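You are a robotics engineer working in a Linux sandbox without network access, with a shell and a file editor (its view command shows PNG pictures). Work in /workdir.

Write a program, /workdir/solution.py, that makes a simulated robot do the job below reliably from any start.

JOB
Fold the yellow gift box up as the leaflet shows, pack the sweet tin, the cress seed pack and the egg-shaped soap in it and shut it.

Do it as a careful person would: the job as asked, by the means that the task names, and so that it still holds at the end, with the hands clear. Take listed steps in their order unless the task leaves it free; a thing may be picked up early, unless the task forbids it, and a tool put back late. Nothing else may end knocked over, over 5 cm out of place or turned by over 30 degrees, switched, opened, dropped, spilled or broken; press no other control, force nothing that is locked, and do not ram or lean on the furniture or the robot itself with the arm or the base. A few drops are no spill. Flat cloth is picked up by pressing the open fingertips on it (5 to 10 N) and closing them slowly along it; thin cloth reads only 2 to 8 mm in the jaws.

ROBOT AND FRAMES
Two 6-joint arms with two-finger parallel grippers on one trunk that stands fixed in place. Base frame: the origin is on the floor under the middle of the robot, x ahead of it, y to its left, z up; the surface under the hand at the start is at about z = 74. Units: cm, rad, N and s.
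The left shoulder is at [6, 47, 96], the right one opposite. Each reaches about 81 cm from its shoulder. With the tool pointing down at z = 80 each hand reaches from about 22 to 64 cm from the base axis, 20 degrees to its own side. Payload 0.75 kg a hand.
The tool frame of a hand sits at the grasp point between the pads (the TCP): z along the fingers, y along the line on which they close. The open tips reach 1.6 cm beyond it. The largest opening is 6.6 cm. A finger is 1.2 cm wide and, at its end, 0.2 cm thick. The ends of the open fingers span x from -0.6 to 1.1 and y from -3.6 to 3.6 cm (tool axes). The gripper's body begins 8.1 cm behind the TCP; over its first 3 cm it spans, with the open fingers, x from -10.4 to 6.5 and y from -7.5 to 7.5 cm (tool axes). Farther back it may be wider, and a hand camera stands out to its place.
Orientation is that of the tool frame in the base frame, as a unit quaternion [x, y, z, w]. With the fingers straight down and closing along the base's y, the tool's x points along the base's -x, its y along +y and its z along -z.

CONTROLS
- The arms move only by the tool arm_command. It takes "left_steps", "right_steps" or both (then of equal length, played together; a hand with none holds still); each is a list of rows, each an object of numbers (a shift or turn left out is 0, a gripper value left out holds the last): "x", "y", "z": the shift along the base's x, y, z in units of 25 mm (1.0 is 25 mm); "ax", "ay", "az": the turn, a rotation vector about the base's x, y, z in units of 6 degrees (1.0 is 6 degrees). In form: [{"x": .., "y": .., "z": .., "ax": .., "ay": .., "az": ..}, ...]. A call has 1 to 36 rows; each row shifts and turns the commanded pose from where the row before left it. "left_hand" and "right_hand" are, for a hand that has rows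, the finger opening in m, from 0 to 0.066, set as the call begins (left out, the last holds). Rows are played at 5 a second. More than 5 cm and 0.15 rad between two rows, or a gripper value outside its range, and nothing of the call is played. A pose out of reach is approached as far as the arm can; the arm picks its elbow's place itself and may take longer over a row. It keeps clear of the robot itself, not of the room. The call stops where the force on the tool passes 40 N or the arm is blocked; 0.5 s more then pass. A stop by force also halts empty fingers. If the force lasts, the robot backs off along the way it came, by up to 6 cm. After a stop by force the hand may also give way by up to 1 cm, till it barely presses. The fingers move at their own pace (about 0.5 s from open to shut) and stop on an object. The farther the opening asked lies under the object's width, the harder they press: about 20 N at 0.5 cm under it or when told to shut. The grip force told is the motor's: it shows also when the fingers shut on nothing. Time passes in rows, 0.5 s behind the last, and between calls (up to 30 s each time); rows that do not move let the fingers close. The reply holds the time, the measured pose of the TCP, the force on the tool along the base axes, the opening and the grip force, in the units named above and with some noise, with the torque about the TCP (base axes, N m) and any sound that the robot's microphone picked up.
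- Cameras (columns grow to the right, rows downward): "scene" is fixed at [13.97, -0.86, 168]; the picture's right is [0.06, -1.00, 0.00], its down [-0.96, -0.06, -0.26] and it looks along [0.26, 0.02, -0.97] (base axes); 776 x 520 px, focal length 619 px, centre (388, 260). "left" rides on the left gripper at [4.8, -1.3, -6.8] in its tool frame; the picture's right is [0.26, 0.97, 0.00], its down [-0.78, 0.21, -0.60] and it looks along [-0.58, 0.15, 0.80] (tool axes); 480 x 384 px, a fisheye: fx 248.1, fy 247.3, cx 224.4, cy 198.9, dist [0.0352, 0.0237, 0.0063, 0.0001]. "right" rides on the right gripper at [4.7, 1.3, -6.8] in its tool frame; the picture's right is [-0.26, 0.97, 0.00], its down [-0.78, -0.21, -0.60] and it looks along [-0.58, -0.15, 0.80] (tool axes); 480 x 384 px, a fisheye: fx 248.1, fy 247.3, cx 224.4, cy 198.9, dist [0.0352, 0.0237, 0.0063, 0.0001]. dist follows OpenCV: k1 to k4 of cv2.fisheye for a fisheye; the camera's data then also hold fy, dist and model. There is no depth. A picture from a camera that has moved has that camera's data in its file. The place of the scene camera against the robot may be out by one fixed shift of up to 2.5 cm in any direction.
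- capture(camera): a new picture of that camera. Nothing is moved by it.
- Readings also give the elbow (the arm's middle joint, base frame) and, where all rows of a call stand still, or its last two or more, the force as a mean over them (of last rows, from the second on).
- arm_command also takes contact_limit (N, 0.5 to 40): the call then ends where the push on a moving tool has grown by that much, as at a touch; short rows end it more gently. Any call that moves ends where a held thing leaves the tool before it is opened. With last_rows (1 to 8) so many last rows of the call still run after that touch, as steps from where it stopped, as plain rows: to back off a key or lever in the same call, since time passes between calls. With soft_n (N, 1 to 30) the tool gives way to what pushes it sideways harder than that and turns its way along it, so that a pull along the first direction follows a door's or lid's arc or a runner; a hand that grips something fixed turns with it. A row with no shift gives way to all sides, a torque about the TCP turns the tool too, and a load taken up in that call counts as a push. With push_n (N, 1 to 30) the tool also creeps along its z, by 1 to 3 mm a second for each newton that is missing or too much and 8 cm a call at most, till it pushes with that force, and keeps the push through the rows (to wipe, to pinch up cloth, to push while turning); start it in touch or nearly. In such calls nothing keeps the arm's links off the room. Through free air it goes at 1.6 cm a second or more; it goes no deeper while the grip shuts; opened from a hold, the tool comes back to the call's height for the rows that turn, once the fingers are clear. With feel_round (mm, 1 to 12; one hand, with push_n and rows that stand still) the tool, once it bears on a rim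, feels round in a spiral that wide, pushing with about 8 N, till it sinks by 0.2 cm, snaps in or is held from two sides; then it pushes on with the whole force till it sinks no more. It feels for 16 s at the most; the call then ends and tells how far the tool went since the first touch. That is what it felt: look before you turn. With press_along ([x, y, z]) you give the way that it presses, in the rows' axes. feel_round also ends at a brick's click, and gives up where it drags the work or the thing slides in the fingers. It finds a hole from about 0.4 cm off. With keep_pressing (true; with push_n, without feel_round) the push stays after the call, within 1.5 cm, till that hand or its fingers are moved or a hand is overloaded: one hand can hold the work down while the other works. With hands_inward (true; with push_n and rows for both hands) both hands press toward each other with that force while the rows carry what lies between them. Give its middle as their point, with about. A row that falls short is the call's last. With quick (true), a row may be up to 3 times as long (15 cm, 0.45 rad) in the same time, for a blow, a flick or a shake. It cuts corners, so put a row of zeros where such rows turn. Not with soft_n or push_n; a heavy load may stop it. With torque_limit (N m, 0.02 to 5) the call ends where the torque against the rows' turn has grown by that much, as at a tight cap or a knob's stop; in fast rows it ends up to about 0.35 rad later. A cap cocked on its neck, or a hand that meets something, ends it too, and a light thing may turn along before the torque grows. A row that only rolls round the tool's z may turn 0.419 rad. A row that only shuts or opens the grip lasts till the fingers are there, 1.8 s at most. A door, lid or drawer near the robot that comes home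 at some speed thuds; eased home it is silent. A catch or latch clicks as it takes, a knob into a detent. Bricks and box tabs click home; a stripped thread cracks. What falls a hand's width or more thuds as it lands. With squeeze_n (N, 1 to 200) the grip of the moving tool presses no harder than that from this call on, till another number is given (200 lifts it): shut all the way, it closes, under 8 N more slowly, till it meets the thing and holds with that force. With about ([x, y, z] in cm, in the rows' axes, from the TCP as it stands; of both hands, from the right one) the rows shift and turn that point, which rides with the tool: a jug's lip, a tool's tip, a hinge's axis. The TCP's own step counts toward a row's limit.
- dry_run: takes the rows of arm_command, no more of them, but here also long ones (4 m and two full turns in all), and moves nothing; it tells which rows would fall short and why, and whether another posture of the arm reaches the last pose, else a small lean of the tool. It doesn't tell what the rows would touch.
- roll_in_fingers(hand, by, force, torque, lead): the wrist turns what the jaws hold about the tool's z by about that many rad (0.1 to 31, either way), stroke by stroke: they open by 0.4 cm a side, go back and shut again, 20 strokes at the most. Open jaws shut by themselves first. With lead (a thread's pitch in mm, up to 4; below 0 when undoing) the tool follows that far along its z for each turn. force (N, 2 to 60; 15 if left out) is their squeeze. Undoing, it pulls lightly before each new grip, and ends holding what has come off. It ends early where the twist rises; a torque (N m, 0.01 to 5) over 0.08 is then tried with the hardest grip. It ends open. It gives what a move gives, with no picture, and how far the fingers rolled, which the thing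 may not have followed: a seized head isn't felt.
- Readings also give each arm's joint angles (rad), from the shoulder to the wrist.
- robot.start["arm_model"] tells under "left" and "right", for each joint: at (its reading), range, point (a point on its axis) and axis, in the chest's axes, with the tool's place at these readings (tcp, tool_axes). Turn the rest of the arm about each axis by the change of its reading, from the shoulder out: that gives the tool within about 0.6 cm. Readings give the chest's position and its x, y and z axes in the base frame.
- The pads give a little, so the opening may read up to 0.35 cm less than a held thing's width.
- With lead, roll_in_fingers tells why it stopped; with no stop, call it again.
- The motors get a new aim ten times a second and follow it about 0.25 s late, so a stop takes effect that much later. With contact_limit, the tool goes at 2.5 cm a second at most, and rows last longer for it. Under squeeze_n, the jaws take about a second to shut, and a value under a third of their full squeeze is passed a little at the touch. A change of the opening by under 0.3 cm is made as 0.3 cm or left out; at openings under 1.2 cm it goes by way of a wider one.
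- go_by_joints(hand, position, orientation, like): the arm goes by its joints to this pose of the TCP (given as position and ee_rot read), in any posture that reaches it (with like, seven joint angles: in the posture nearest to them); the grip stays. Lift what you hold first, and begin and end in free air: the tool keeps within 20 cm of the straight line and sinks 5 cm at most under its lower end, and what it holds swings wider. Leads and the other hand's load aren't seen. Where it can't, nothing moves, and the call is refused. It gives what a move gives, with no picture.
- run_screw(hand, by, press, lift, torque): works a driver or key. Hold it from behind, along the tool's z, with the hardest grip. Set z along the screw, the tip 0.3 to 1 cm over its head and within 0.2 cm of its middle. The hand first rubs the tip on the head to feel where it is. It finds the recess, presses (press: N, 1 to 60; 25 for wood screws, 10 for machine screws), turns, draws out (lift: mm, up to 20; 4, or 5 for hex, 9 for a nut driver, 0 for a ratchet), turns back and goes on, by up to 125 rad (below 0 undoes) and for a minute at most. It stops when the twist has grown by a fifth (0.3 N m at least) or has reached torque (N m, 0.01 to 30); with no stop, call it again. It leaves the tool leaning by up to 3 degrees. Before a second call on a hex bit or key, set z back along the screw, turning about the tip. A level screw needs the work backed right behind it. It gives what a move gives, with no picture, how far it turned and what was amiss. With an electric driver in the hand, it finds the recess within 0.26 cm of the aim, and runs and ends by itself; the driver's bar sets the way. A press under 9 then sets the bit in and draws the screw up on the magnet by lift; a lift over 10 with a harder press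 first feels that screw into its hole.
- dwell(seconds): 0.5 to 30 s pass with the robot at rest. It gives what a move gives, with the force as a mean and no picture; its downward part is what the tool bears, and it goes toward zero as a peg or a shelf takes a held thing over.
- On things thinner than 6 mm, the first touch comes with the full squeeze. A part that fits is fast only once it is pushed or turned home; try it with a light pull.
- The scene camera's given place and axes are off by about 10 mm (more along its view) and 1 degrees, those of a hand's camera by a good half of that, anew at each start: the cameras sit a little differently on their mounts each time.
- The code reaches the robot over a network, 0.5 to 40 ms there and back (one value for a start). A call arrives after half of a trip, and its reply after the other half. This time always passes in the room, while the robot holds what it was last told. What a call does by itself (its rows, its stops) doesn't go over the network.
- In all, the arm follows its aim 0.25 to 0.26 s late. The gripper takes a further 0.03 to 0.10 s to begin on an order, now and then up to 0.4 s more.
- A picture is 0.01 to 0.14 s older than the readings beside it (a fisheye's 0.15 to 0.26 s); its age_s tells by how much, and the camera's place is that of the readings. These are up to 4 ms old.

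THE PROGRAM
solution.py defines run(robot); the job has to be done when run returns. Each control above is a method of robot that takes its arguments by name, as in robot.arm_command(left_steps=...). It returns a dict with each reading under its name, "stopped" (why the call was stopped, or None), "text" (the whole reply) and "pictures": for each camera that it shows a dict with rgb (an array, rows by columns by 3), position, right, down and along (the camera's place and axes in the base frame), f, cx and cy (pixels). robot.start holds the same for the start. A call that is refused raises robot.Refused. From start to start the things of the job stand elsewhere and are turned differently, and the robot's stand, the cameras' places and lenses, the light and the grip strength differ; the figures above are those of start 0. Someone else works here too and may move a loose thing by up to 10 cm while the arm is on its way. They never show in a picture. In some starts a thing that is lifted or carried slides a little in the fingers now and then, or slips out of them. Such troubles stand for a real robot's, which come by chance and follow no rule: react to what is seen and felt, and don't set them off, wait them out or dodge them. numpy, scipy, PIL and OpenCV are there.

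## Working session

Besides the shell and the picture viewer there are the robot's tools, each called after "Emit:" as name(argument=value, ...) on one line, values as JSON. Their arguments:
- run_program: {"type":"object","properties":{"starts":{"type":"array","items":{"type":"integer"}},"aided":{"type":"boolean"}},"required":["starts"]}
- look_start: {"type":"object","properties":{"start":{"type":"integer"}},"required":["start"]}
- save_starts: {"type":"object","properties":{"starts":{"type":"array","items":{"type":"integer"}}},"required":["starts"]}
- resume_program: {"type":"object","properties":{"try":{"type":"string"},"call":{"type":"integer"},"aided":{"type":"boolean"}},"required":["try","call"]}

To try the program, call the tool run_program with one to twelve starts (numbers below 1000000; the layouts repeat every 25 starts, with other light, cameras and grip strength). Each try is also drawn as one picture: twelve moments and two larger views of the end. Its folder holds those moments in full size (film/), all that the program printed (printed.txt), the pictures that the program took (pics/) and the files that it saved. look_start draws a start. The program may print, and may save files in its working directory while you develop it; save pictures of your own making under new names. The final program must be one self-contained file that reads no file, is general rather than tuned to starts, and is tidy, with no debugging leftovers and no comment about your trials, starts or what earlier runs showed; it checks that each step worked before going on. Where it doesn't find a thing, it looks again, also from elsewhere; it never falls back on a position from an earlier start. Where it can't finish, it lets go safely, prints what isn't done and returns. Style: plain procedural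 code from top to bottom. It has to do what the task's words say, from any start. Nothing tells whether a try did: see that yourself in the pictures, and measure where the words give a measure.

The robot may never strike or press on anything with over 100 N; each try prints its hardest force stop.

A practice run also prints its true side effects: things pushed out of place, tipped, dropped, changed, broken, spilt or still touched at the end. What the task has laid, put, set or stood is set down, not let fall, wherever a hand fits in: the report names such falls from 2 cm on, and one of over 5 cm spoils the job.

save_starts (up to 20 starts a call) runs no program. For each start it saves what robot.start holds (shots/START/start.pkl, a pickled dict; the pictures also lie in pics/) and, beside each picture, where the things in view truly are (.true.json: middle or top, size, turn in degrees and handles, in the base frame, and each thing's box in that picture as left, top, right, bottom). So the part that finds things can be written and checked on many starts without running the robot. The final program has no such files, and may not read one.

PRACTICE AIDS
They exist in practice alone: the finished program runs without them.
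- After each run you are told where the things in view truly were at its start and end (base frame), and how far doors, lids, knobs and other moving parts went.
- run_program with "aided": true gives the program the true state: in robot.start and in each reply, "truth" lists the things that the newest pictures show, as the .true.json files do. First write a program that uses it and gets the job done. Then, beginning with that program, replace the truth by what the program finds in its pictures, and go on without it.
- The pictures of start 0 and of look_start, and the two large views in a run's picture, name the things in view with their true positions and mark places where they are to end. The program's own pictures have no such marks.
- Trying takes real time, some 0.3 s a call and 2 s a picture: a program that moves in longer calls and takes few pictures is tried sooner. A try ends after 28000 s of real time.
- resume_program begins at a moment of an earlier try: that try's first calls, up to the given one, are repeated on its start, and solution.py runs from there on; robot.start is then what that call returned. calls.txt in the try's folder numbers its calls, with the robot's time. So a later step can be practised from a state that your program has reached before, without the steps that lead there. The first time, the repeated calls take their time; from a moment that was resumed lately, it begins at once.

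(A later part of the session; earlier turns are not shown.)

View /tmp/sheet62.png

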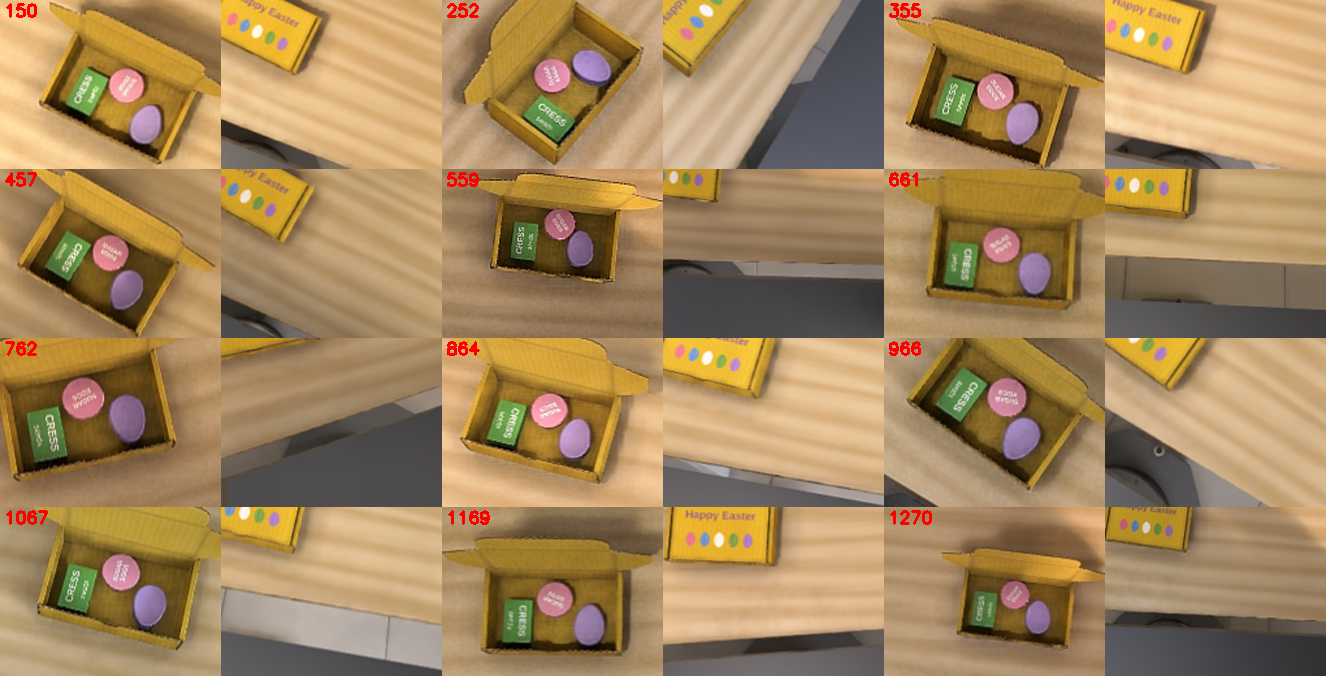

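View /workdir/pics/leaf2.png

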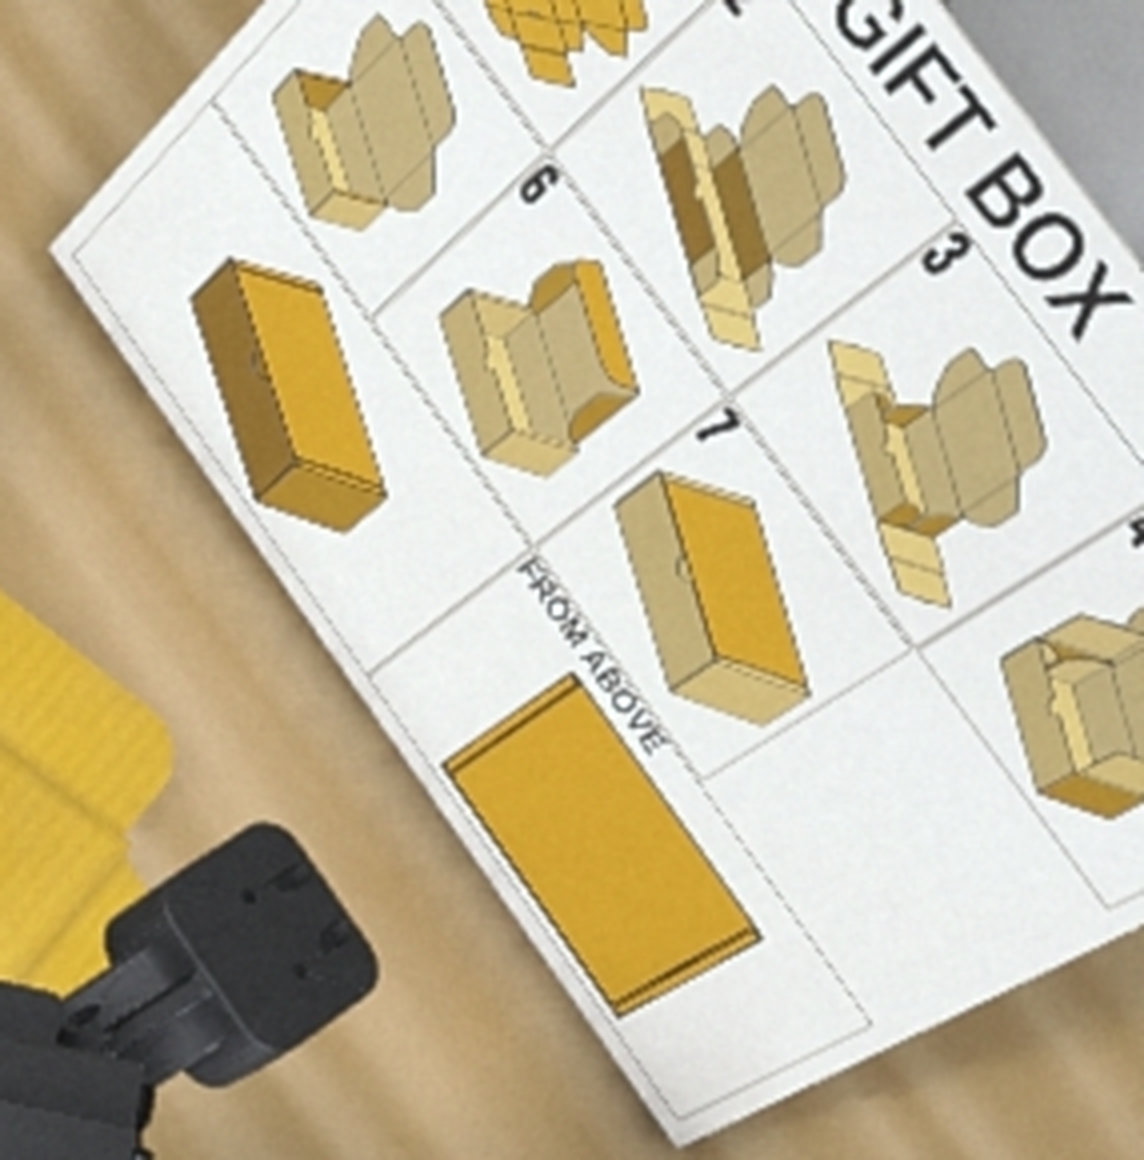

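Emit:
run_program(starts=[2001,3103,4204,5306,6408,7510,8613,9715,10818,11921,13023,14124])

```text
start 2001: the program ran to its end; ended at 826 s after 447 calls; force stops 0; side effects: none; picture: runs/063_start2001/film.png
truly, at the start (base frame, cm): yellow gift box middle [29.3, -13.2, 74.1], turned -67.0 degrees; sweet tin middle [35.6, 13.6, 74.9], turned 12.0 degrees; yellow gift box inside top [29.7, -13.0, 74.2], turned -67.0 degrees; cress seed pack middle [32.6, 22.7, 74.9], turned -89.0 degrees; egg-shaped soap middle [43.2, -31.6, 74.9], turned -1.0 degrees; yellow gift box left lid wing middle [39.8, 1.8, 74.1], turned to 0.0 degrees (shut 90.0, open 0.0); yellow gift box left back ear middle [32.1, -0.5, 74.1], turned to 0.0 degrees (shut 90.0, open 0.0); yellow gift box left inner wall middle [22.8, 2.3, 74.1], turned to -0.0 degrees (shut 90.0, open 0.0); yellow gift box left wall top middle [23.8, -0.2, 74.1], turned to -0.0 degrees (shut 90.0, open 0.0); yellow gift box right outer wall middle [33.7, -23.5, 74.1], turned to -0.0 degrees (shut 90.0, open 0.0); yellow gift box right wall top middle [34.8, -26.1, 74.1], turned to -0.0 degrees (shut 90.0, open 0.0); yellow gift box left outer wall middle [24.9, -2.9, 74.1], turned to -0.0 degrees (shut 90.0, open 0.0); yellow gift box right inner wall middle [35.8, -28.6, 74.1], turned to -0.0 degrees (shut 90.0, open 0.0); yellow gift box right back ear middle [40.4, -19.9, 74.1], turned to 0.0 degrees (shut 90.0, open 0.0); yellow gift box right front ear middle [26.5, -25.8, 74.1], turned to -0.0 degrees (shut 90.0, open 0.0); yellow gift box lid middle [43.4, -7.2, 74.1], turned to -0.0 degrees (shut 90.0, open 0.0)
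truly, at the end (base frame, cm): yellow gift box inside top [38.0, 7.1, 74.2], turned -95.0 degrees; yellow gift box left wall top middle [38.3, 15.5, 79.3], turned to 94.5 degrees (shut 90.0, open 0.0); yellow gift box left outer wall middle [38.4, 15.7, 76.7], turned to 89.5 degrees (shut 90.0, open 0.0); yellow gift box left lid wing middle [38.2, 14.9, 77.2], turned to 90.1 degrees (shut 90.0, open 0.0); yellow gift box left inner wall middle [38.3, 15.2, 76.7], turned to 84.7 degrees (shut 90.0, open 0.0); yellow gift box lid middle [37.6, 7.1, 79.1], turned to 90.5 degrees (shut 90.0, open 0.0); yellow gift box front wall middle [32.5, 7.6, 76.7], turned to 89.0 degrees (shut 90.0, open 0.0); yellow gift box tuck flap middle [32.7, 7.6, 76.7], turned to 89.1 degrees (shut 90.0, open 0.0); yellow gift box back wall middle [42.6, 6.7, 76.7], turned to 91.4 degrees (shut 90.0, open 0.0)
truly, parts that move: yellow gift box left lid wing turns from 90 (shut) to 0 (open) degrees: 0 at the start, 0 to 172 on the way, 90.1 at the end; yellow gift box left back ear turns from 90 (shut) to 0 (open) degrees: 0 at the start, 0 to 172 on the way, 89.4 at the end; yellow gift box left inner wall turns from 90 (shut) to 0 (open) degrees: -0 at the start, -0 to 106.7 on the way, 84.7 at the end; yellow gift box left wall top turns from 90 (shut) to 0 (open) degrees: -0 at the start, -0 to 103.2 on the way, 94.5 at the end; yellow gift box right outer wall turns from 90 (shut) to 0 (open) degrees: -0 at the start, -0 to 90.5 on the way, 89.5 at the end; yellow gift box right wall top turns from 90 (shut) to 0 (open) degrees: -0 at the start, -0 to 103.6 on the way, 95.1 at the end; yellow gift box left outer wall turns from 90 (shut) to 0 (open) degrees: -0 at the start, -0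 to 90.5 on the way, 89.5 at the end; yellow gift box right inner wall turns from 90 (shut) to 0 (open) degrees: -0 at the start, -0 to 107.4 on the way, 84.1 at the end

start 3103: the program ran to its end; ended at 839 s after 462 calls; force stops 0; side effects: none; picture: runs/063_start3103/film.png
truly, at the start (base frame, cm): yellow gift box middle [36.8, 3.3, 74.1], turned -74.0 degrees; sweet tin middle [30.6, 25.8, 74.9], turned -1.0 degrees; yellow gift box inside top [37.1, 3.4, 74.2], turned -74.0 degrees; cress seed pack middle [45.9, 24.7, 74.9], turned -149.0 degrees; egg-shaped soap middle [54.6, -20.3, 74.9], turned -89.0 degrees; yellow gift box right front ear middle [32.3, -8.8, 74.1], turned to -0.0 degrees (shut 90.0, open 0.0); yellow gift box right wall top middle [40.5, -10.2, 74.1], turned to -0.0 degrees (shut 90.0, open 0.0); yellow gift box right inner wall middle [41.3, -12.8, 74.1], turned to -0.0 degrees (shut 90.0, open 0.0); yellow gift box right outer wall middle [39.8, -7.4, 74.1], turned to -0.0 degrees (shut 90.0, open 0.0); yellow gift box left wall top middle [33.0, 16.9, 74.1], turned to -0.0 degrees (shut 90.0, open 0.0); yellow gift box left inner wall middle [32.3, 19.5, 74.1], turned to -0.0 degrees (shut 90.0, open 0.0); yellow gift box left outer wall middle [33.8, 14.1, 74.1], turned to -0.0 degrees (shut 90.0, open 0.0); yellow gift box front wall middle [29.4, 1.3, 74.1], turned to 0.0 degrees (shut 90.0, open 0.0); yellow gift box left front ear middle [26.7, 11.5, 74.1], turned to -0.0 degrees (shut 90.0, open 0.0); yellow gift box right back ear middle [46.8, -4.8, 74.1], turned to 0.0 degrees (shut 90.0, open 0.0); yellow gift box left back ear middle [41.2, 15.5, 74.1], turned to 0.0 degrees (shut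 90.0, open 0.0)
truly, at the end (base frame, cm): yellow gift box inside top [38.5, 7.3, 74.2], turned -95.0 degrees; yellow gift box left wall top middle [38.8, 15.7, 79.3], turned to 87.3 degrees (shut 90.0, open 0.0); yellow gift box left outer wall middle [38.8, 15.9, 76.7], turned to 89.5 degrees (shut 90.0, open 0.0); yellow gift box left inner wall middle [38.8, 15.4, 76.8], turned to 91.9 degrees (shut 90.0, open 0.0); yellow gift box lid middle [38.1, 7.3, 79.1], turned to 90.5 degrees (shut 90.0, open 0.0); yellow gift box front wall middle [33.0, 7.7, 76.7], turned to 89.0 degrees (shut 90.0, open 0.0); yellow gift box tuck flap middle [33.2, 7.7, 76.7], turned to 89.0 degrees (shut 90.0, open 0.0); yellow gift box back wall middle [43.2, 6.9, 76.7], turned to 91.4 degrees (shut 90.0, open 0.0)
truly, parts that move: yellow gift box right front ear turns from 90 (shut) to 0 (open) degrees: -0 at the start, -74.6 to 172 on the way, 89.4 at the end; yellow gift box right wall top turns from 90 (shut) to 0 (open) degrees: -0 at the start, -0 to 103.7 on the way, 93.3 at the end; yellow gift box right inner wall turns from 90 (shut) to 0 (open) degrees: -0 at the start, -0 to 107.8 on the way, 85.9 at the end; yellow gift box right outer wall turns from 90 (shut) to 0 (open) degrees: -0 at the start, -0 to 90.5 on the way, 89.5 at the end; yellow gift box left wall top turns from 90 (shut) to 0 (open) degrees: -0 at the start, -0 to 103.7 on the way, 87.3 at the end; yellow gift box left inner wall turns from 90 (shut) to 0 (open) degrees: -0 at the start, -0 to 106.9 on the way, 91.9 at the end; yellow gift box left outer wall turns from 90 (shut) to 0 (open) degrees: -0 at the start, -0 to 90.5 on the way, 89.5 at the end; yellow gift box front wall turns from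 90 (shut) to 0 (open) degrees: 0 at the start, 0 to 165.6 on the way, 89 at the end

start 4204: the program ran to its end; ended at 847 s after 445 calls; force stops 0; side effects: none; picture: runs/063_start4204/film.png
truly, at the start (base frame, cm): yellow gift box middle [36.5, 2.5, 74.1], turned -95.0 degrees; sweet tin middle [57.5, 12.4, 75.1], turned 88.0 degrees; yellow gift box inside top [36.9, 2.5, 74.2], turned -95.0 degrees; cress seed pack middle [33.0, 27.1, 74.9], turned 175.0 degrees; egg-shaped soap middle [40.4, -23.4, 74.9], turned 108.0 degrees; yellow gift box left inner wall middle [37.9, 19.2, 74.1], turned to 0.0 degrees (shut 90.0, open 0.0); yellow gift box left wall top middle [37.6, 16.5, 74.1], turned to 0.0 degrees (shut 90.0, open 0.0); yellow gift box right wall top middle [35.4, -11.5, 74.1], turned to -0.0 degrees (shut 90.0, open 0.0); yellow gift box right inner wall middle [35.1, -14.2, 74.1], turned to -0.0 degrees (shut 90.0, open 0.0); yellow gift box left outer wall middle [37.4, 13.7, 74.1], turned to 0.0 degrees (shut 90.0, open 0.0); yellow gift box right outer wall middle [35.6, -8.7, 74.1], turned to -0.0 degrees (shut 90.0, open 0.0); yellow gift box right front ear middle [28.1, -7.4, 74.1], turned to -0.0 degrees (shut 90.0, open 0.0); yellow gift box left front ear middle [29.8, 13.6, 74.1], turned to -0.0 degrees (shut 90.0, open 0.0); yellow gift box left back ear middle [44.9, 12.4, 74.1], turned to 0.0 degrees (shut 90.0, open 0.0); yellow gift box right back ear middle [43.1, -8.6, 74.1], turned to 0.0 degrees (shut 90.0, open 0.0); yellow gift box front wall middle [28.9, 3.1, 74.1], turned to -0.0 degrees (shut 90.0, open 0.0)
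truly, at the end (base frame, cm): yellow gift box inside top [37.5, 7.2, 74.2], turned -95.0 degrees; yellow gift box left wall top middle [37.9, 15.6, 79.3], turned to 86.7 degrees (shut 90.0, open 0.0); yellow gift box left outer wall middle [37.9, 15.8, 76.7], turned to 89.5 degrees (shut 90.0, open 0.0); yellow gift box left inner wall middle [37.8, 15.3, 76.8], turned to 92.5 degrees (shut 90.0, open 0.0); yellow gift box lid middle [37.1, 7.2, 79.1], turned to 90.6 degrees (shut 90.0, open 0.0); yellow gift box front wall middle [32.0, 7.7, 76.7], turned to 89.1 degrees (shut 90.0, open 0.0); yellow gift box tuck flap middle [32.2, 7.7, 76.7], turned to 89.0 degrees (shut 90.0, open 0.0); yellow gift box back wall middle [42.2, 6.8, 76.7], turned to 91.4 degrees (shut 90.0, open 0.0)
truly, parts that move: yellow gift box left inner wall turns from 90 (shut) to 0 (open) degrees: 0 at the start, 0 to 106.1 on the way, 92.5 at the end; yellow gift box left wall top turns from 90 (shut) to 0 (open) degrees: 0 at the start, 0 to 103 on the way, 86.7 at the end; yellow gift box right wall top turns from 90 (shut) to 0 (open) degrees: -0 at the start, -0 to 103.6 on the way, 91.3 at the end; yellow gift box right inner wall turns from 90 (shut) to 0 (open) degrees: -0 at the start, -0 to 106.4 on the way, 87.9 at the end; yellow gift box left outer wall turns from 90 (shut) to 0 (open) degrees: 0 at the start, 0 to 90.5 on the way, 89.5 at the end; yellow gift box right outer wall turns from 90 (shut) to 0 (open) degrees: -0 at the start, -1.9 to 90.5 on the way, 89.5 at the end; yellow gift box right front ear turns from 90 (shut) to 0 (open) degrees: -0 at the start, -73.2 to 172 on the way, 89.4 at the end; yellow gift box left front ear turns from 90 (shut) to 0 (open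) degrees: -0 at the start, -73.2 to 172 on the way, 89.4 at the end

start 5306: the program ran to its end; ended at 861 s after 468 calls; force stops 0; side effects: none; picture: runs/063_start5306/film.png
truly, at the start (base frame, cm): yellow gift box middle [34.4, 0.9, 74.1], turned -111.0 degrees; sweet tin middle [43.0, 28.6, 74.9], turned -25.0 degrees; yellow gift box inside top [34.8, 0.8, 74.2], turned -111.0 degrees; cress seed pack middle [28.2, 26.5, 74.9], turned 125.0 degrees; egg-shaped soap middle [57.8, -23.5, 74.9], turned 62.0 degrees; yellow gift box right outer wall middle [30.4, -9.5, 74.1], turned to -0.0 degrees (shut 90.0, open 0.0); yellow gift box right front ear middle [23.6, -6.2, 74.1], turned to -0.0 degrees (shut 90.0, open 0.0); yellow gift box right wall top middle [29.4, -12.2, 74.1], turned to -0.0 degrees (shut 90.0, open 0.0); yellow gift box right inner wall middle [28.4, -14.8, 74.1], turned to -0.0 degrees (shut 90.0, open 0.0); yellow gift box right back ear middle [37.6, -11.6, 74.1], turned to 0.0 degrees (shut 90.0, open 0.0); yellow gift box front wall middle [27.3, 3.7, 74.1], turned to 0.0 degrees (shut 90.0, open 0.0); yellow gift box back wall middle [41.6, -1.9, 74.1], turned to -0.0 degrees (shut 90.0, open 0.0); yellow gift box left inner wall middle [40.4, 16.6, 74.1], turned to -0.0 degrees (shut 90.0, open 0.0); yellow gift box left wall top middle [39.5, 14.0, 74.1], turned to -0.0 degrees (shut 90.0, open 0.0); yellow gift box left front ear middle [31.2, 13.5, 74.1], turned to -0.0 degrees (shut 90.0, open 0.0); yellow gift box left outer wall middle [38.4, 11.4, 74.1], turned to -0.0 degrees (shut 90.0, open 0.0)
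truly, at the end (base frame, cm): yellow gift box inside top [38.0, 7.5, 74.2], turned -95.0 degrees; yellow gift box left wall top middle [38.3, 15.9, 79.3], turned to 95.1 degrees (shut 90.0, open 0.0); yellow gift box left outer wall middle [38.4, 16.1, 76.7], turned to 89.5 degrees (shut 90.0, open 0.0); yellow gift box left lid wing middle [38.2, 15.2, 77.2], turned to 90.6 degrees (shut 90.0, open 0.0); yellow gift box left inner wall middle [38.3, 15.6, 76.7], turned to 84.1 degrees (shut 90.0, open 0.0); yellow gift box lid middle [37.6, 7.5, 79.1], turned to 90.9 degrees (shut 90.0, open 0.0); yellow gift box front wall middle [32.5, 8.0, 76.7], turned to 89.1 degrees (shut 90.0, open 0.0); yellow gift box tuck flap middle [32.7, 8.0, 76.6], turned to 88.7 degrees (shut 90.0, open 0.0); yellow gift box back wall middle [42.6, 7.1, 76.7], turned to 91.3 degrees (shut 90.0, open 0.0)
truly, parts that move: yellow gift box right outer wall turns from 90 (shut) to 0 (open) degrees: -0 at the start, -0.1 to 90.5 on the way, 89.5 at the end; yellow gift box right front ear turns from 90 (shut) to 0 (open) degrees: -0 at the start, -72.8 to 172 on the way, 89.4 at the end; yellow gift box right wall top turns from 90 (shut) to 0 (open) degrees: -0 at the start, -0 to 103.3 on the way, 95.5 at the end; yellow gift box right inner wall turns from 90 (shut) to 0 (open) degrees: -0 at the start, -0 to 107.3 on the way, 83.7 at the end; yellow gift box right back ear turns from 90 (shut) to 0 (open) degrees: 0 at the start, -6.7 to 172 on the way, 89.4 at the end; yellow gift box front wall turns from 90 (shut) to 0 (open) degrees: 0 at the start, 0 to 165.2 on the way, 89.1 at the end; yellow gift box back wall turns from 90 (shut) to 0 (open) degrees: -0 at the start,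 -0.2 to 91.9 on the way, 91.3 at the end; yellow gift box left inner wall turns from 90 (shut) to 0 (open) degrees: -0 at the start, -0 to 109.5 on the way, 84.1 at the end

start 6408: the program ran to its end; ended at 853 s after 461 calls; force stops 0; side effects: none; picture: runs/063_start6408/film.png
truly, at the start (base frame, cm): yellow gift box middle [35.3, 16.0, 74.1], turned -99.0 degrees; sweet tin middle [48.5, 30.7, 74.9], turned -40.0 degrees; yellow gift box inside top [35.7, 15.9, 74.2], turned -99.0 degrees; cress seed pack middle [59.2, 16.3, 75.1], turned -26.0 degrees; egg-shaped soap middle [48.4, -20.7, 74.9], turned -11.0 degrees; yellow gift box right inner wall middle [32.7, -0.6, 74.1], turned to -0.0 degrees (shut 90.0, open 0.0); yellow gift box right wall top middle [33.1, 2.1, 74.1], turned to -0.0 degrees (shut 90.0, open 0.0); yellow gift box right outer wall middle [33.6, 4.9, 74.1], turned to -0.0 degrees (shut 90.0, open 0.0); yellow gift box right front ear middle [26.2, 6.8, 74.1], turned to -0.0 degrees (shut 90.0, open 0.0); yellow gift box right back ear middle [41.1, 4.4, 74.1], turned to 0.0 degrees (shut 90.0, open 0.0); yellow gift box left wall top middle [37.6, 29.8, 74.1], turned to 0.0 degrees (shut 90.0, open 0.0); yellow gift box left inner wall middle [38.0, 32.6, 74.1], turned to 0.0 degrees (shut 90.0, open 0.0); yellow gift box left outer wall middle [37.1, 27.0, 74.1], turned to -0.0 degrees (shut 90.0, open 0.0); yellow gift box left front ear middle [29.6, 27.6, 74.1], turned to -0.0 degrees (shut 90.0, open 0.0); yellow gift box right lid wing middle [49.1, 4.0, 74.1], turned to 0.0 degrees (shut 90.0, open 0.0); yellow gift box front wall middle [27.8, 17.2, 74.1], turned to 0.0 degrees (shut 90.0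, open 0.0)
truly, at the end (base frame, cm): yellow gift box inside top [38.1, 7.3, 74.2], turned -94.0 degrees; yellow gift box left wall top middle [38.4, 15.7, 79.3], turned to 94.8 degrees (shut 90.0, open 0.0); yellow gift box left outer wall middle [38.4, 15.9, 76.7], turned to 89.5 degrees (shut 90.0, open 0.0); yellow gift box left lid wing middle [38.2, 15.0, 77.2], turned to 90.9 degrees (shut 90.0, open 0.0); yellow gift box left inner wall middle [38.3, 15.4, 76.7], turned to 84.4 degrees (shut 90.0, open 0.0); yellow gift box lid middle [37.7, 7.3, 79.1], turned to 90.9 degrees (shut 90.0, open 0.0); yellow gift box front wall middle [32.6, 7.7, 76.7], turned to 89.1 degrees (shut 90.0, open 0.0); yellow gift box tuck flap middle [32.8, 7.7, 76.6], turned to 88.6 degrees (shut 90.0, open 0.0); yellow gift box back wall middle [42.7, 6.9, 76.7], turned to 91.4 degrees (shut 90.0, open 0.0)
truly, parts that move: yellow gift box right inner wall turns from 90 (shut) to 0 (open) degrees: -0 at the start, -0 to 106.5 on the way, 84.1 at the end; yellow gift box right wall top turns from 90 (shut) to 0 (open) degrees: -0 at the start, -0.1 to 103.4 on the way, 95.1 at the end; yellow gift box right outer wall turns from 90 (shut) to 0 (open) degrees: -0 at the start, -0 to 90.5 on the way, 89.5 at the end; yellow gift box right front ear turns from 90 (shut) to 0 (open) degrees: -0 at the start, -51.7 to 172 on the way, 89.4 at the end; yellow gift box right back ear turns from 90 (shut) to 0 (open) degrees: 0 at the start, -6.3 to 172 on the way, 89.5 at the end; yellow gift box left wall top turns from 90 (shut) to 0 (open) degrees: 0 at the start, 0 to 103.2 on the way, 94.8 at the end; yellow gift box left inner wall turns from 90 (shut) to 0 (open) degrees: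 0 at the start, 0 to 106.9 on the way, 84.4 at the end; yellow gift box left outer wall turns from 90 (shut) to 0 (open) degrees: -0 at the start, -0 to 90.5 on the way, 89.5 at the end

start 7510: the program ran to its end; ended at 857 s after 456 calls; force stops 0; side effects: none; picture: runs/063_start7510/film.png
truly, at the start (base frame, cm): yellow gift box middle [24.3, 8.6, 74.1], turned -98.0 degrees; sweet tin middle [38.8, 30.8, 74.9], turned -180.0 degrees; yellow gift box inside top [24.7, 8.6, 74.2], turned -98.0 degrees; cress seed pack middle [48.5, 22.4, 74.9], turned -132.0 degrees; egg-shaped soap middle [44.7, -17.7, 74.9], turned -87.0 degrees; yellow gift box right lid wing middle [38.3, -3.0, 74.1], turned to 0.0 degrees (shut 90.0, open 0.0); yellow gift box right back ear middle [30.3, -2.8, 74.1], turned to 0.0 degrees (shut 90.0, open 0.0); yellow gift box lid middle [39.4, 6.6, 74.1], turned to -0.0 degrees (shut 90.0, open 0.0); yellow gift box back wall middle [31.9, 7.6, 74.1], turned to -0.0 degrees (shut 90.0, open 0.0); yellow gift box right outer wall middle [22.8, -2.5, 74.1], turned to -0.0 degrees (shut 90.0, open 0.0); yellow gift box tuck flap middle [46.6, 5.6, 74.1], turned to -0.0 degrees (shut 90.0, open 0.0); yellow gift box right wall top middle [22.4, -5.3, 74.1], turned to -0.0 degrees (shut 90.0, open 0.0); yellow gift box right inner wall middle [22.0, -8.0, 74.1], turned to -0.0 degrees (shut 90.0, open 0.0); yellow gift box left lid wing middle [40.9, 16.2, 74.1], turned to 0.0 degrees (shut 90.0, open 0.0); yellow gift box left back ear middle [33.1, 18.1, 74.1], turned to 0.0 degrees (shut 90.0, open 0.0); yellow gift box right front ear middle [15.4, -0.8, 74.1], turned to -0.0 degrees (shut 90.0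, open 0.0)
truly, at the end (base frame, cm): yellow gift box inside top [38.5, 6.6, 74.2], turned -96.0 degrees; yellow gift box left wall top middle [39.0, 15.0, 79.3], turned to 87.5 degrees (shut 90.0, open 0.0); yellow gift box left outer wall middle [39.0, 15.2, 76.7], turned to 89.5 degrees (shut 90.0, open 0.0); yellow gift box left inner wall middle [38.9, 14.7, 76.8], turned to 91.6 degrees (shut 90.0, open 0.0); yellow gift box lid middle [38.1, 6.6, 79.1], turned to 90.9 degrees (shut 90.0, open 0.0); yellow gift box front wall middle [33.0, 7.2, 76.7], turned to 89.1 degrees (shut 90.0, open 0.0); yellow gift box tuck flap middle [33.2, 7.2, 76.6], turned to 88.6 degrees (shut 90.0, open 0.0); yellow gift box back wall middle [43.1, 6.1, 76.7], turned to 91.3 degrees (shut 90.0, open 0.0)
truly, parts that move: yellow gift box right lid wing turns from 90 (shut) to 0 (open) degrees: 0 at the start, 0 to 172 on the way, 93.8 at the end; yellow gift box right back ear turns from 90 (shut) to 0 (open) degrees: 0 at the start, -5.7 to 172 on the way, 89.5 at the end; yellow gift box lid turns from 90 (shut) to 0 (open) degrees: -0 at the start, -0.8 to 91 on the way, 90.9 at the end; yellow gift box back wall turns from 90 (shut) to 0 (open) degrees: -0 at the start, -0 to 92.4 on the way, 91.3 at the end; yellow gift box right outer wall turns from 90 (shut) to 0 (open) degrees: -0 at the start, -0 to 90.5 on the way, 89.5 at the end; yellow gift box tuck flap turns from 90 (shut) to 0 (open) degrees: -0 at the start, -0 to 146.5 on the way, 88.6 at the end; yellow gift box right wall top turns from 90 (shut) to 0 (open) degrees: -0 at the start, -0 to 103.2 on the way, 94.2 at the end; yellow gift box right inner wall turns from 90 (shut) to 0 (open) degrees: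 -0 at the start, -0 to 108.4 on the way, 85 at the end

start 8613: the program ran to its end; ended at 784 s after 462 calls; force stops 0; side effects: none; picture: runs/063_start8613/film.png
truly, at the start (base frame, cm): yellow gift box middle [40.2, -9.5, 74.1], turned -64.0 degrees; sweet tin middle [40.4, 20.3, 74.9], turned 137.0 degrees; yellow gift box inside top [40.5, -9.4, 74.2], turned -64.0 degrees; cress seed pack middle [31.3, 17.4, 74.9], turned -10.0 degrees; egg-shaped soap middle [61.6, -29.0, 74.9], turned 120.0 degrees; yellow gift box front wall middle [33.3, -12.9, 74.1], turned to 0.0 degrees (shut 90.0, open 0.0); yellow gift box right front ear middle [38.0, -22.3, 74.1], turned to -0.0 degrees (shut 90.0, open 0.0); yellow gift box right outer wall middle [45.1, -19.6, 74.1], turned to -0.0 degrees (shut 90.0, open 0.0); yellow gift box right wall top middle [46.3, -22.1, 74.1], turned to -0.0 degrees (shut 90.0, open 0.0); yellow gift box right inner wall middle [47.6, -24.6, 74.1], turned to -0.0 degrees (shut 90.0, open 0.0); yellow gift box right back ear middle [51.6, -15.7, 74.1], turned to 0.0 degrees (shut 90.0, open 0.0); yellow gift box back wall middle [47.1, -6.2, 74.1], turned to -0.0 degrees (shut 90.0, open 0.0); yellow gift box left front ear middle [28.8, -3.4, 74.1], turned to -0.0 degrees (shut 90.0, open 0.0); yellow gift box left outer wall middle [35.2, 0.5, 74.1], turned to -0.0 degrees (shut 90.0, open 0.0); yellow gift box left wall top middle [34.0, 3.1, 74.1], turned to -0.0 degrees (shut 90.0, open 0.0); yellow gift box left back ear middle [42.3, 3.2, 74.1], turned to 0.0 degrees (shut 90.0, open 0.0)
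truly, at the end (base frame, cm): yellow gift box middle [37.6, -4.1, 74.1], turned -95.0 degrees; sweet tin middle [39.9, -4.3, 75.1], turned 164.0 degrees; yellow gift box inside top [38.0, -4.1, 74.2], turned -95.0 degrees; cress seed pack middle [37.0, 0.7, 75.1], turned -5.0 degrees; egg-shaped soap middle [39.8, -30.3, 74.9], turned -119.0 degrees; yellow gift box right lid wing middle [42.1, -14.1, 84.4], turned to 0.1 degrees (shut 90.0, open 0.0); yellow gift box right wall top middle [36.9, -12.4, 79.3], turned to 94.6 degrees (shut 90.0, open 0.0); yellow gift box right outer wall middle [36.9, -12.7, 76.7], turned to 89.5 degrees (shut 90.0, open 0.0); yellow gift box right inner wall middle [37.0, -12.2, 76.7], turned to 84.6 degrees (shut 90.0, open 0.0); yellow gift box right back ear middle [39.9, -12.7, 76.6], turned to 89.4 degrees (shut 90.0, open 0.0); yellow gift box tuck flap middle [42.9, -4.5, 91.6], turned to 0.0 degrees (shut 90.0, open 0.0); yellow gift box left lid wing middle [43.6, 5.1, 84.4], turned to 0.1 degrees (shut 90.0, open 0.0); yellow gift box left wall top middle [38.3, 4.3, 79.3], turned to 87.1 degrees (shut 90.0, open 0.0); yellow gift box lid middle [42.8, -4.5, 84.3], turned to 0.1 degrees (shut 90.0, open 0.0); yellow gift box left outer wall middle [38.3, 4.5, 76.7], turned to 89.5 degrees (shut 90.0, open 0.0); yellow gift box left inner wall middle [38.3, 4.0, 76.8], turned to 92.1 degrees (shut 90.0, open 0.0)
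truly, parts that move: yellow gift box front wall turns from 90 (shut) to 0 (open) degrees: 0 at the start, 0 to 165.6 on the way, 89.1 at the end; yellow gift box right front ear turns from 90 (shut) to 0 (open) degrees: -0 at the start, -74.5 to 172 on the way, 89.4 at the end; yellow gift box right outer wall turns from 90 (shut) to 0 (open) degrees: -0 at the start, -1.8 to 90.5 on the way, 89.5 at the end; yellow gift box right wall top turns from 90 (shut) to 0 (open) degrees: -0 at the start, -0 to 103.6 on the way, 94.6 at the end; yellow gift box right inner wall turns from 90 (shut) to 0 (open) degrees: -0 at the start, -0 to 108.2 on the way, 84.6 at the end; yellow gift box right back ear turns from 90 (shut) to 0 (open) degrees: 0 at the start, -6.7 to 172 on the way, 89.4 at the end; yellow gift box back wall turns from 90 (shut) to 0 (open) degrees: -0 at the start, -0 to 92.8 on the way, 89.2 at the end; yellow gift box left front ear turns from 90 (shut) to 0 (open) degrees: -0 at the start, -74.5 to 172 on the way, 89.4 at the end
Stopped: the box can't be made out. Not done: packing the three things, folding the lid's flaps, shutting the lid.

start 9715: the program ran to its end; ended at 281 s after 132 calls; force stops 0; side effects: none; picture: runs/063_start9715/film.png
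truly, at the start (base frame, cm): yellow gift box middle [35.8, -3.4, 74.1], turned -89.0 degrees; sweet tin middle [44.0, 24.6, 74.9], turned 118.0 degrees; yellow gift box inside top [36.2, -3.4, 74.2], turned -89.0 degrees; cress seed pack middle [55.8, 22.8, 74.9], turned -39.0 degrees; egg-shaped soap middle [47.0, -27.7, 74.9], turned 1.0 degrees; yellow gift box right front ear middle [28.5, -14.1, 74.1], turned to -0.0 degrees (shut 90.0, open 0.0); yellow gift box right outer wall middle [36.1, -14.6, 74.1], turned to -0.0 degrees (shut 90.0, open 0.0); yellow gift box right wall top middle [36.1, -17.4, 74.1], turned to -0.0 degrees (shut 90.0, open 0.0); yellow gift box front wall middle [28.2, -3.5, 74.1], turned to 0.0 degrees (shut 90.0, open 0.0); yellow gift box right inner wall middle [36.2, -20.1, 74.1], turned to -0.0 degrees (shut 90.0, open 0.0); yellow gift box right back ear middle [43.6, -13.7, 74.1], turned to 0.0 degrees (shut 90.0, open 0.0); yellow gift box back wall middle [43.5, -3.2, 74.1], turned to -0.0 degrees (shut 90.0, open 0.0); yellow gift box right lid wing middle [51.5, -12.7, 74.1], turned to 0.0 degrees (shut 90.0, open 0.0); yellow gift box left front ear middle [28.1, 7.0, 74.1], turned to -0.0 degrees (shut 90.0, open 0.0); yellow gift box left outer wall middle [35.6, 7.8, 74.1], turned to -0.0 degrees (shut 90.0, open 0.0); yellow gift box lid middle [51.1, -3.0, 74.1], turned to -0.0 degrees (shut 90.0, open 0.0)
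truly, at the end (base frame, cm): yellow gift box middle [36.0, -3.2, 74.1], turned -89.0 degrees; sweet tin middle [34.5, -46.8, 76.7], turned 77.0 degrees; yellow gift box inside top [36.4, -3.2, 74.2], turned -89.0 degrees; cress seed pack middle [55.8, 22.8, 74.9], turned -39.0 degrees; egg-shaped soap middle [34.3, -46.4, 74.9], turned -4.0 degrees; yellow gift box right inner wall middle [36.4, -20.0, 74.1], turned to -0.0 degrees (shut 90.0, open 0.0); yellow gift box right wall top middle [36.3, -17.3, 74.1], turned to -0.0 degrees (shut 90.0, open 0.0); yellow gift box right front ear middle [28.7, -13.9, 74.1], turned to -0.0 degrees (shut 90.0, open 0.0); yellow gift box left inner wall middle [35.7, 13.6, 74.1], turned to -0.0 degrees (shut 90.0, open 0.0); yellow gift box right outer wall middle [36.3, -14.4, 74.1], turned to 0.0 degrees (shut 90.0, open 0.0); yellow gift box left wall top middle [35.8, 10.8, 74.1], turned to -0.0 degrees (shut 90.0, open 0.0); yellow gift box right back ear middle [43.8, -13.6, 74.1], turned to 0.0 degrees (shut 90.0, open 0.0); yellow gift box left front ear middle [28.3, 7.2, 74.1], turned to -0.0 degrees (shut 90.0, open 0.0); yellow gift box left outer wall middle [35.8, 8.0, 74.1], turned to 0.0 degrees (shut 90.0, open 0.0); yellow gift box left back ear middle [43.4, 7.5, 74.1], turned to 0.0 degrees (shut 90.0, open 0.0)
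truly, parts that move: yellow gift box right front ear turns from 90 (shut) to 0 (open) degrees: -0 at the start, -0 to -0 on the way, -0 at the end; yellow gift box right outer wall turns from 90 (shut) to 0 (open) degrees: -0 at the start, -0 to -0 on the way, 0 at the end; yellow gift box right wall top turns from 90 (shut) to 0 (open) degrees: -0 at the start, -0 to -0 on the way, -0 at the end; yellow gift box front wall turns from 90 (shut) to 0 (open) degrees: 0 at the start, 0 to 0 on the way, -0 at the end; yellow gift box right inner wall turns from 90 (shut) to 0 (open) degrees: -0 at the start, -0 to -0 on the way, -0 at the end; yellow gift box right back ear turns from 90 (shut) to 0 (open) degrees: 0 at the start, 0 to 0 on the way, 0 at the end; yellow gift box back wall turns from 90 (shut) to 0 (open) degrees: -0 at the start, -0 to -0 on the way, 0 at the end; yellow gift box right lid wing turns from 90 (shut) to 0 (open) degrees: 0 at the start, 0 to 0 on the way, 0 at the end
Stopped: the soap can't be found. Not done: making room on the table, raising the back wall, raising the front wall, creasing the front wall, folding the right side, folding the left side, packing the three things, folding the lid's flaps, shutting the lid.

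start 10818: the program ran to its end; ended at 836 s after 455 calls; force stops 0; side effects: none; picture: runs/063_start10818/film.png
truly, at the start (base frame, cm): yellow gift box middle [34.2, 3.6, 74.1], turned -114.0 degrees; sweet tin middle [28.2, 33.2, 74.9], turned -82.0 degrees; yellow gift box inside top [34.6, 3.5, 74.2], turned -114.0 degrees; cress seed pack middle [56.5, 22.8, 74.9], turned 136.0 degrees; egg-shaped soap middle [56.4, -12.2, 75.0], turned -152.0 degrees; yellow gift box right back ear middle [36.9, -9.0, 74.1], turned to 0.0 degrees (shut 90.0, open 0.0); yellow gift box right outer wall middle [29.7, -6.6, 74.1], turned to 0.0 degrees (shut 90.0, open 0.0); yellow gift box back wall middle [41.3, 0.6, 74.1], turned to -0.0 degrees (shut 90.0, open 0.0); yellow gift box right wall top middle [28.6, -9.2, 74.1], turned to 0.0 degrees (shut 90.0, open 0.0); yellow gift box right inner wall middle [27.5, -11.8, 74.1], turned to 0.0 degrees (shut 90.0, open 0.0); yellow gift box left inner wall middle [40.9, 19.0, 74.1], turned to -0.0 degrees (shut 90.0, open 0.0); yellow gift box left wall top middle [39.8, 16.5, 74.1], turned to -0.0 degrees (shut 90.0, open 0.0); yellow gift box left front ear middle [31.5, 16.3, 74.1], turned to -0.0 degrees (shut 90.0, open 0.0); yellow gift box right front ear middle [23.1, -3.0, 74.1], turned to -0.0 degrees (shut 90.0, open 0.0); yellow gift box right lid wing middle [44.5, -11.4, 74.1], turned to 0.0 degrees (shut 90.0, open 0.0); yellow gift box left outer wall middle [38.7, 13.9, 74.1], turned to -0.0 degrees (shut 90.0, open 0.0)
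truly, at the end (base frame, cm): yellow gift box inside top [38.3, 6.7, 74.2], turned -96.0 degrees; yellow gift box left wall top middle [38.8, 15.1, 79.3], turned to 94.6 degrees (shut 90.0, open 0.0); yellow gift box left outer wall middle [38.8, 15.3, 76.7], turned to 89.5 degrees (shut 90.0, open 0.0); yellow gift box left lid wing middle [38.6, 14.5, 77.2], turned to 90.4 degrees (shut 90.0, open 0.0); yellow gift box left inner wall middle [38.7, 14.8, 76.7], turned to 84.6 degrees (shut 90.0, open 0.0); yellow gift box lid middle [37.9, 6.7, 79.1], turned to 90.6 degrees (shut 90.0, open 0.0); yellow gift box front wall middle [32.8, 7.3, 76.7], turned to 89.1 degrees (shut 90.0, open 0.0); yellow gift box tuck flap middle [33.0, 7.2, 76.7], turned to 89.0 degrees (shut 90.0, open 0.0); yellow gift box back wall middle [42.9, 6.2, 76.7], turned to 91.4 degrees (shut 90.0, open 0.0)
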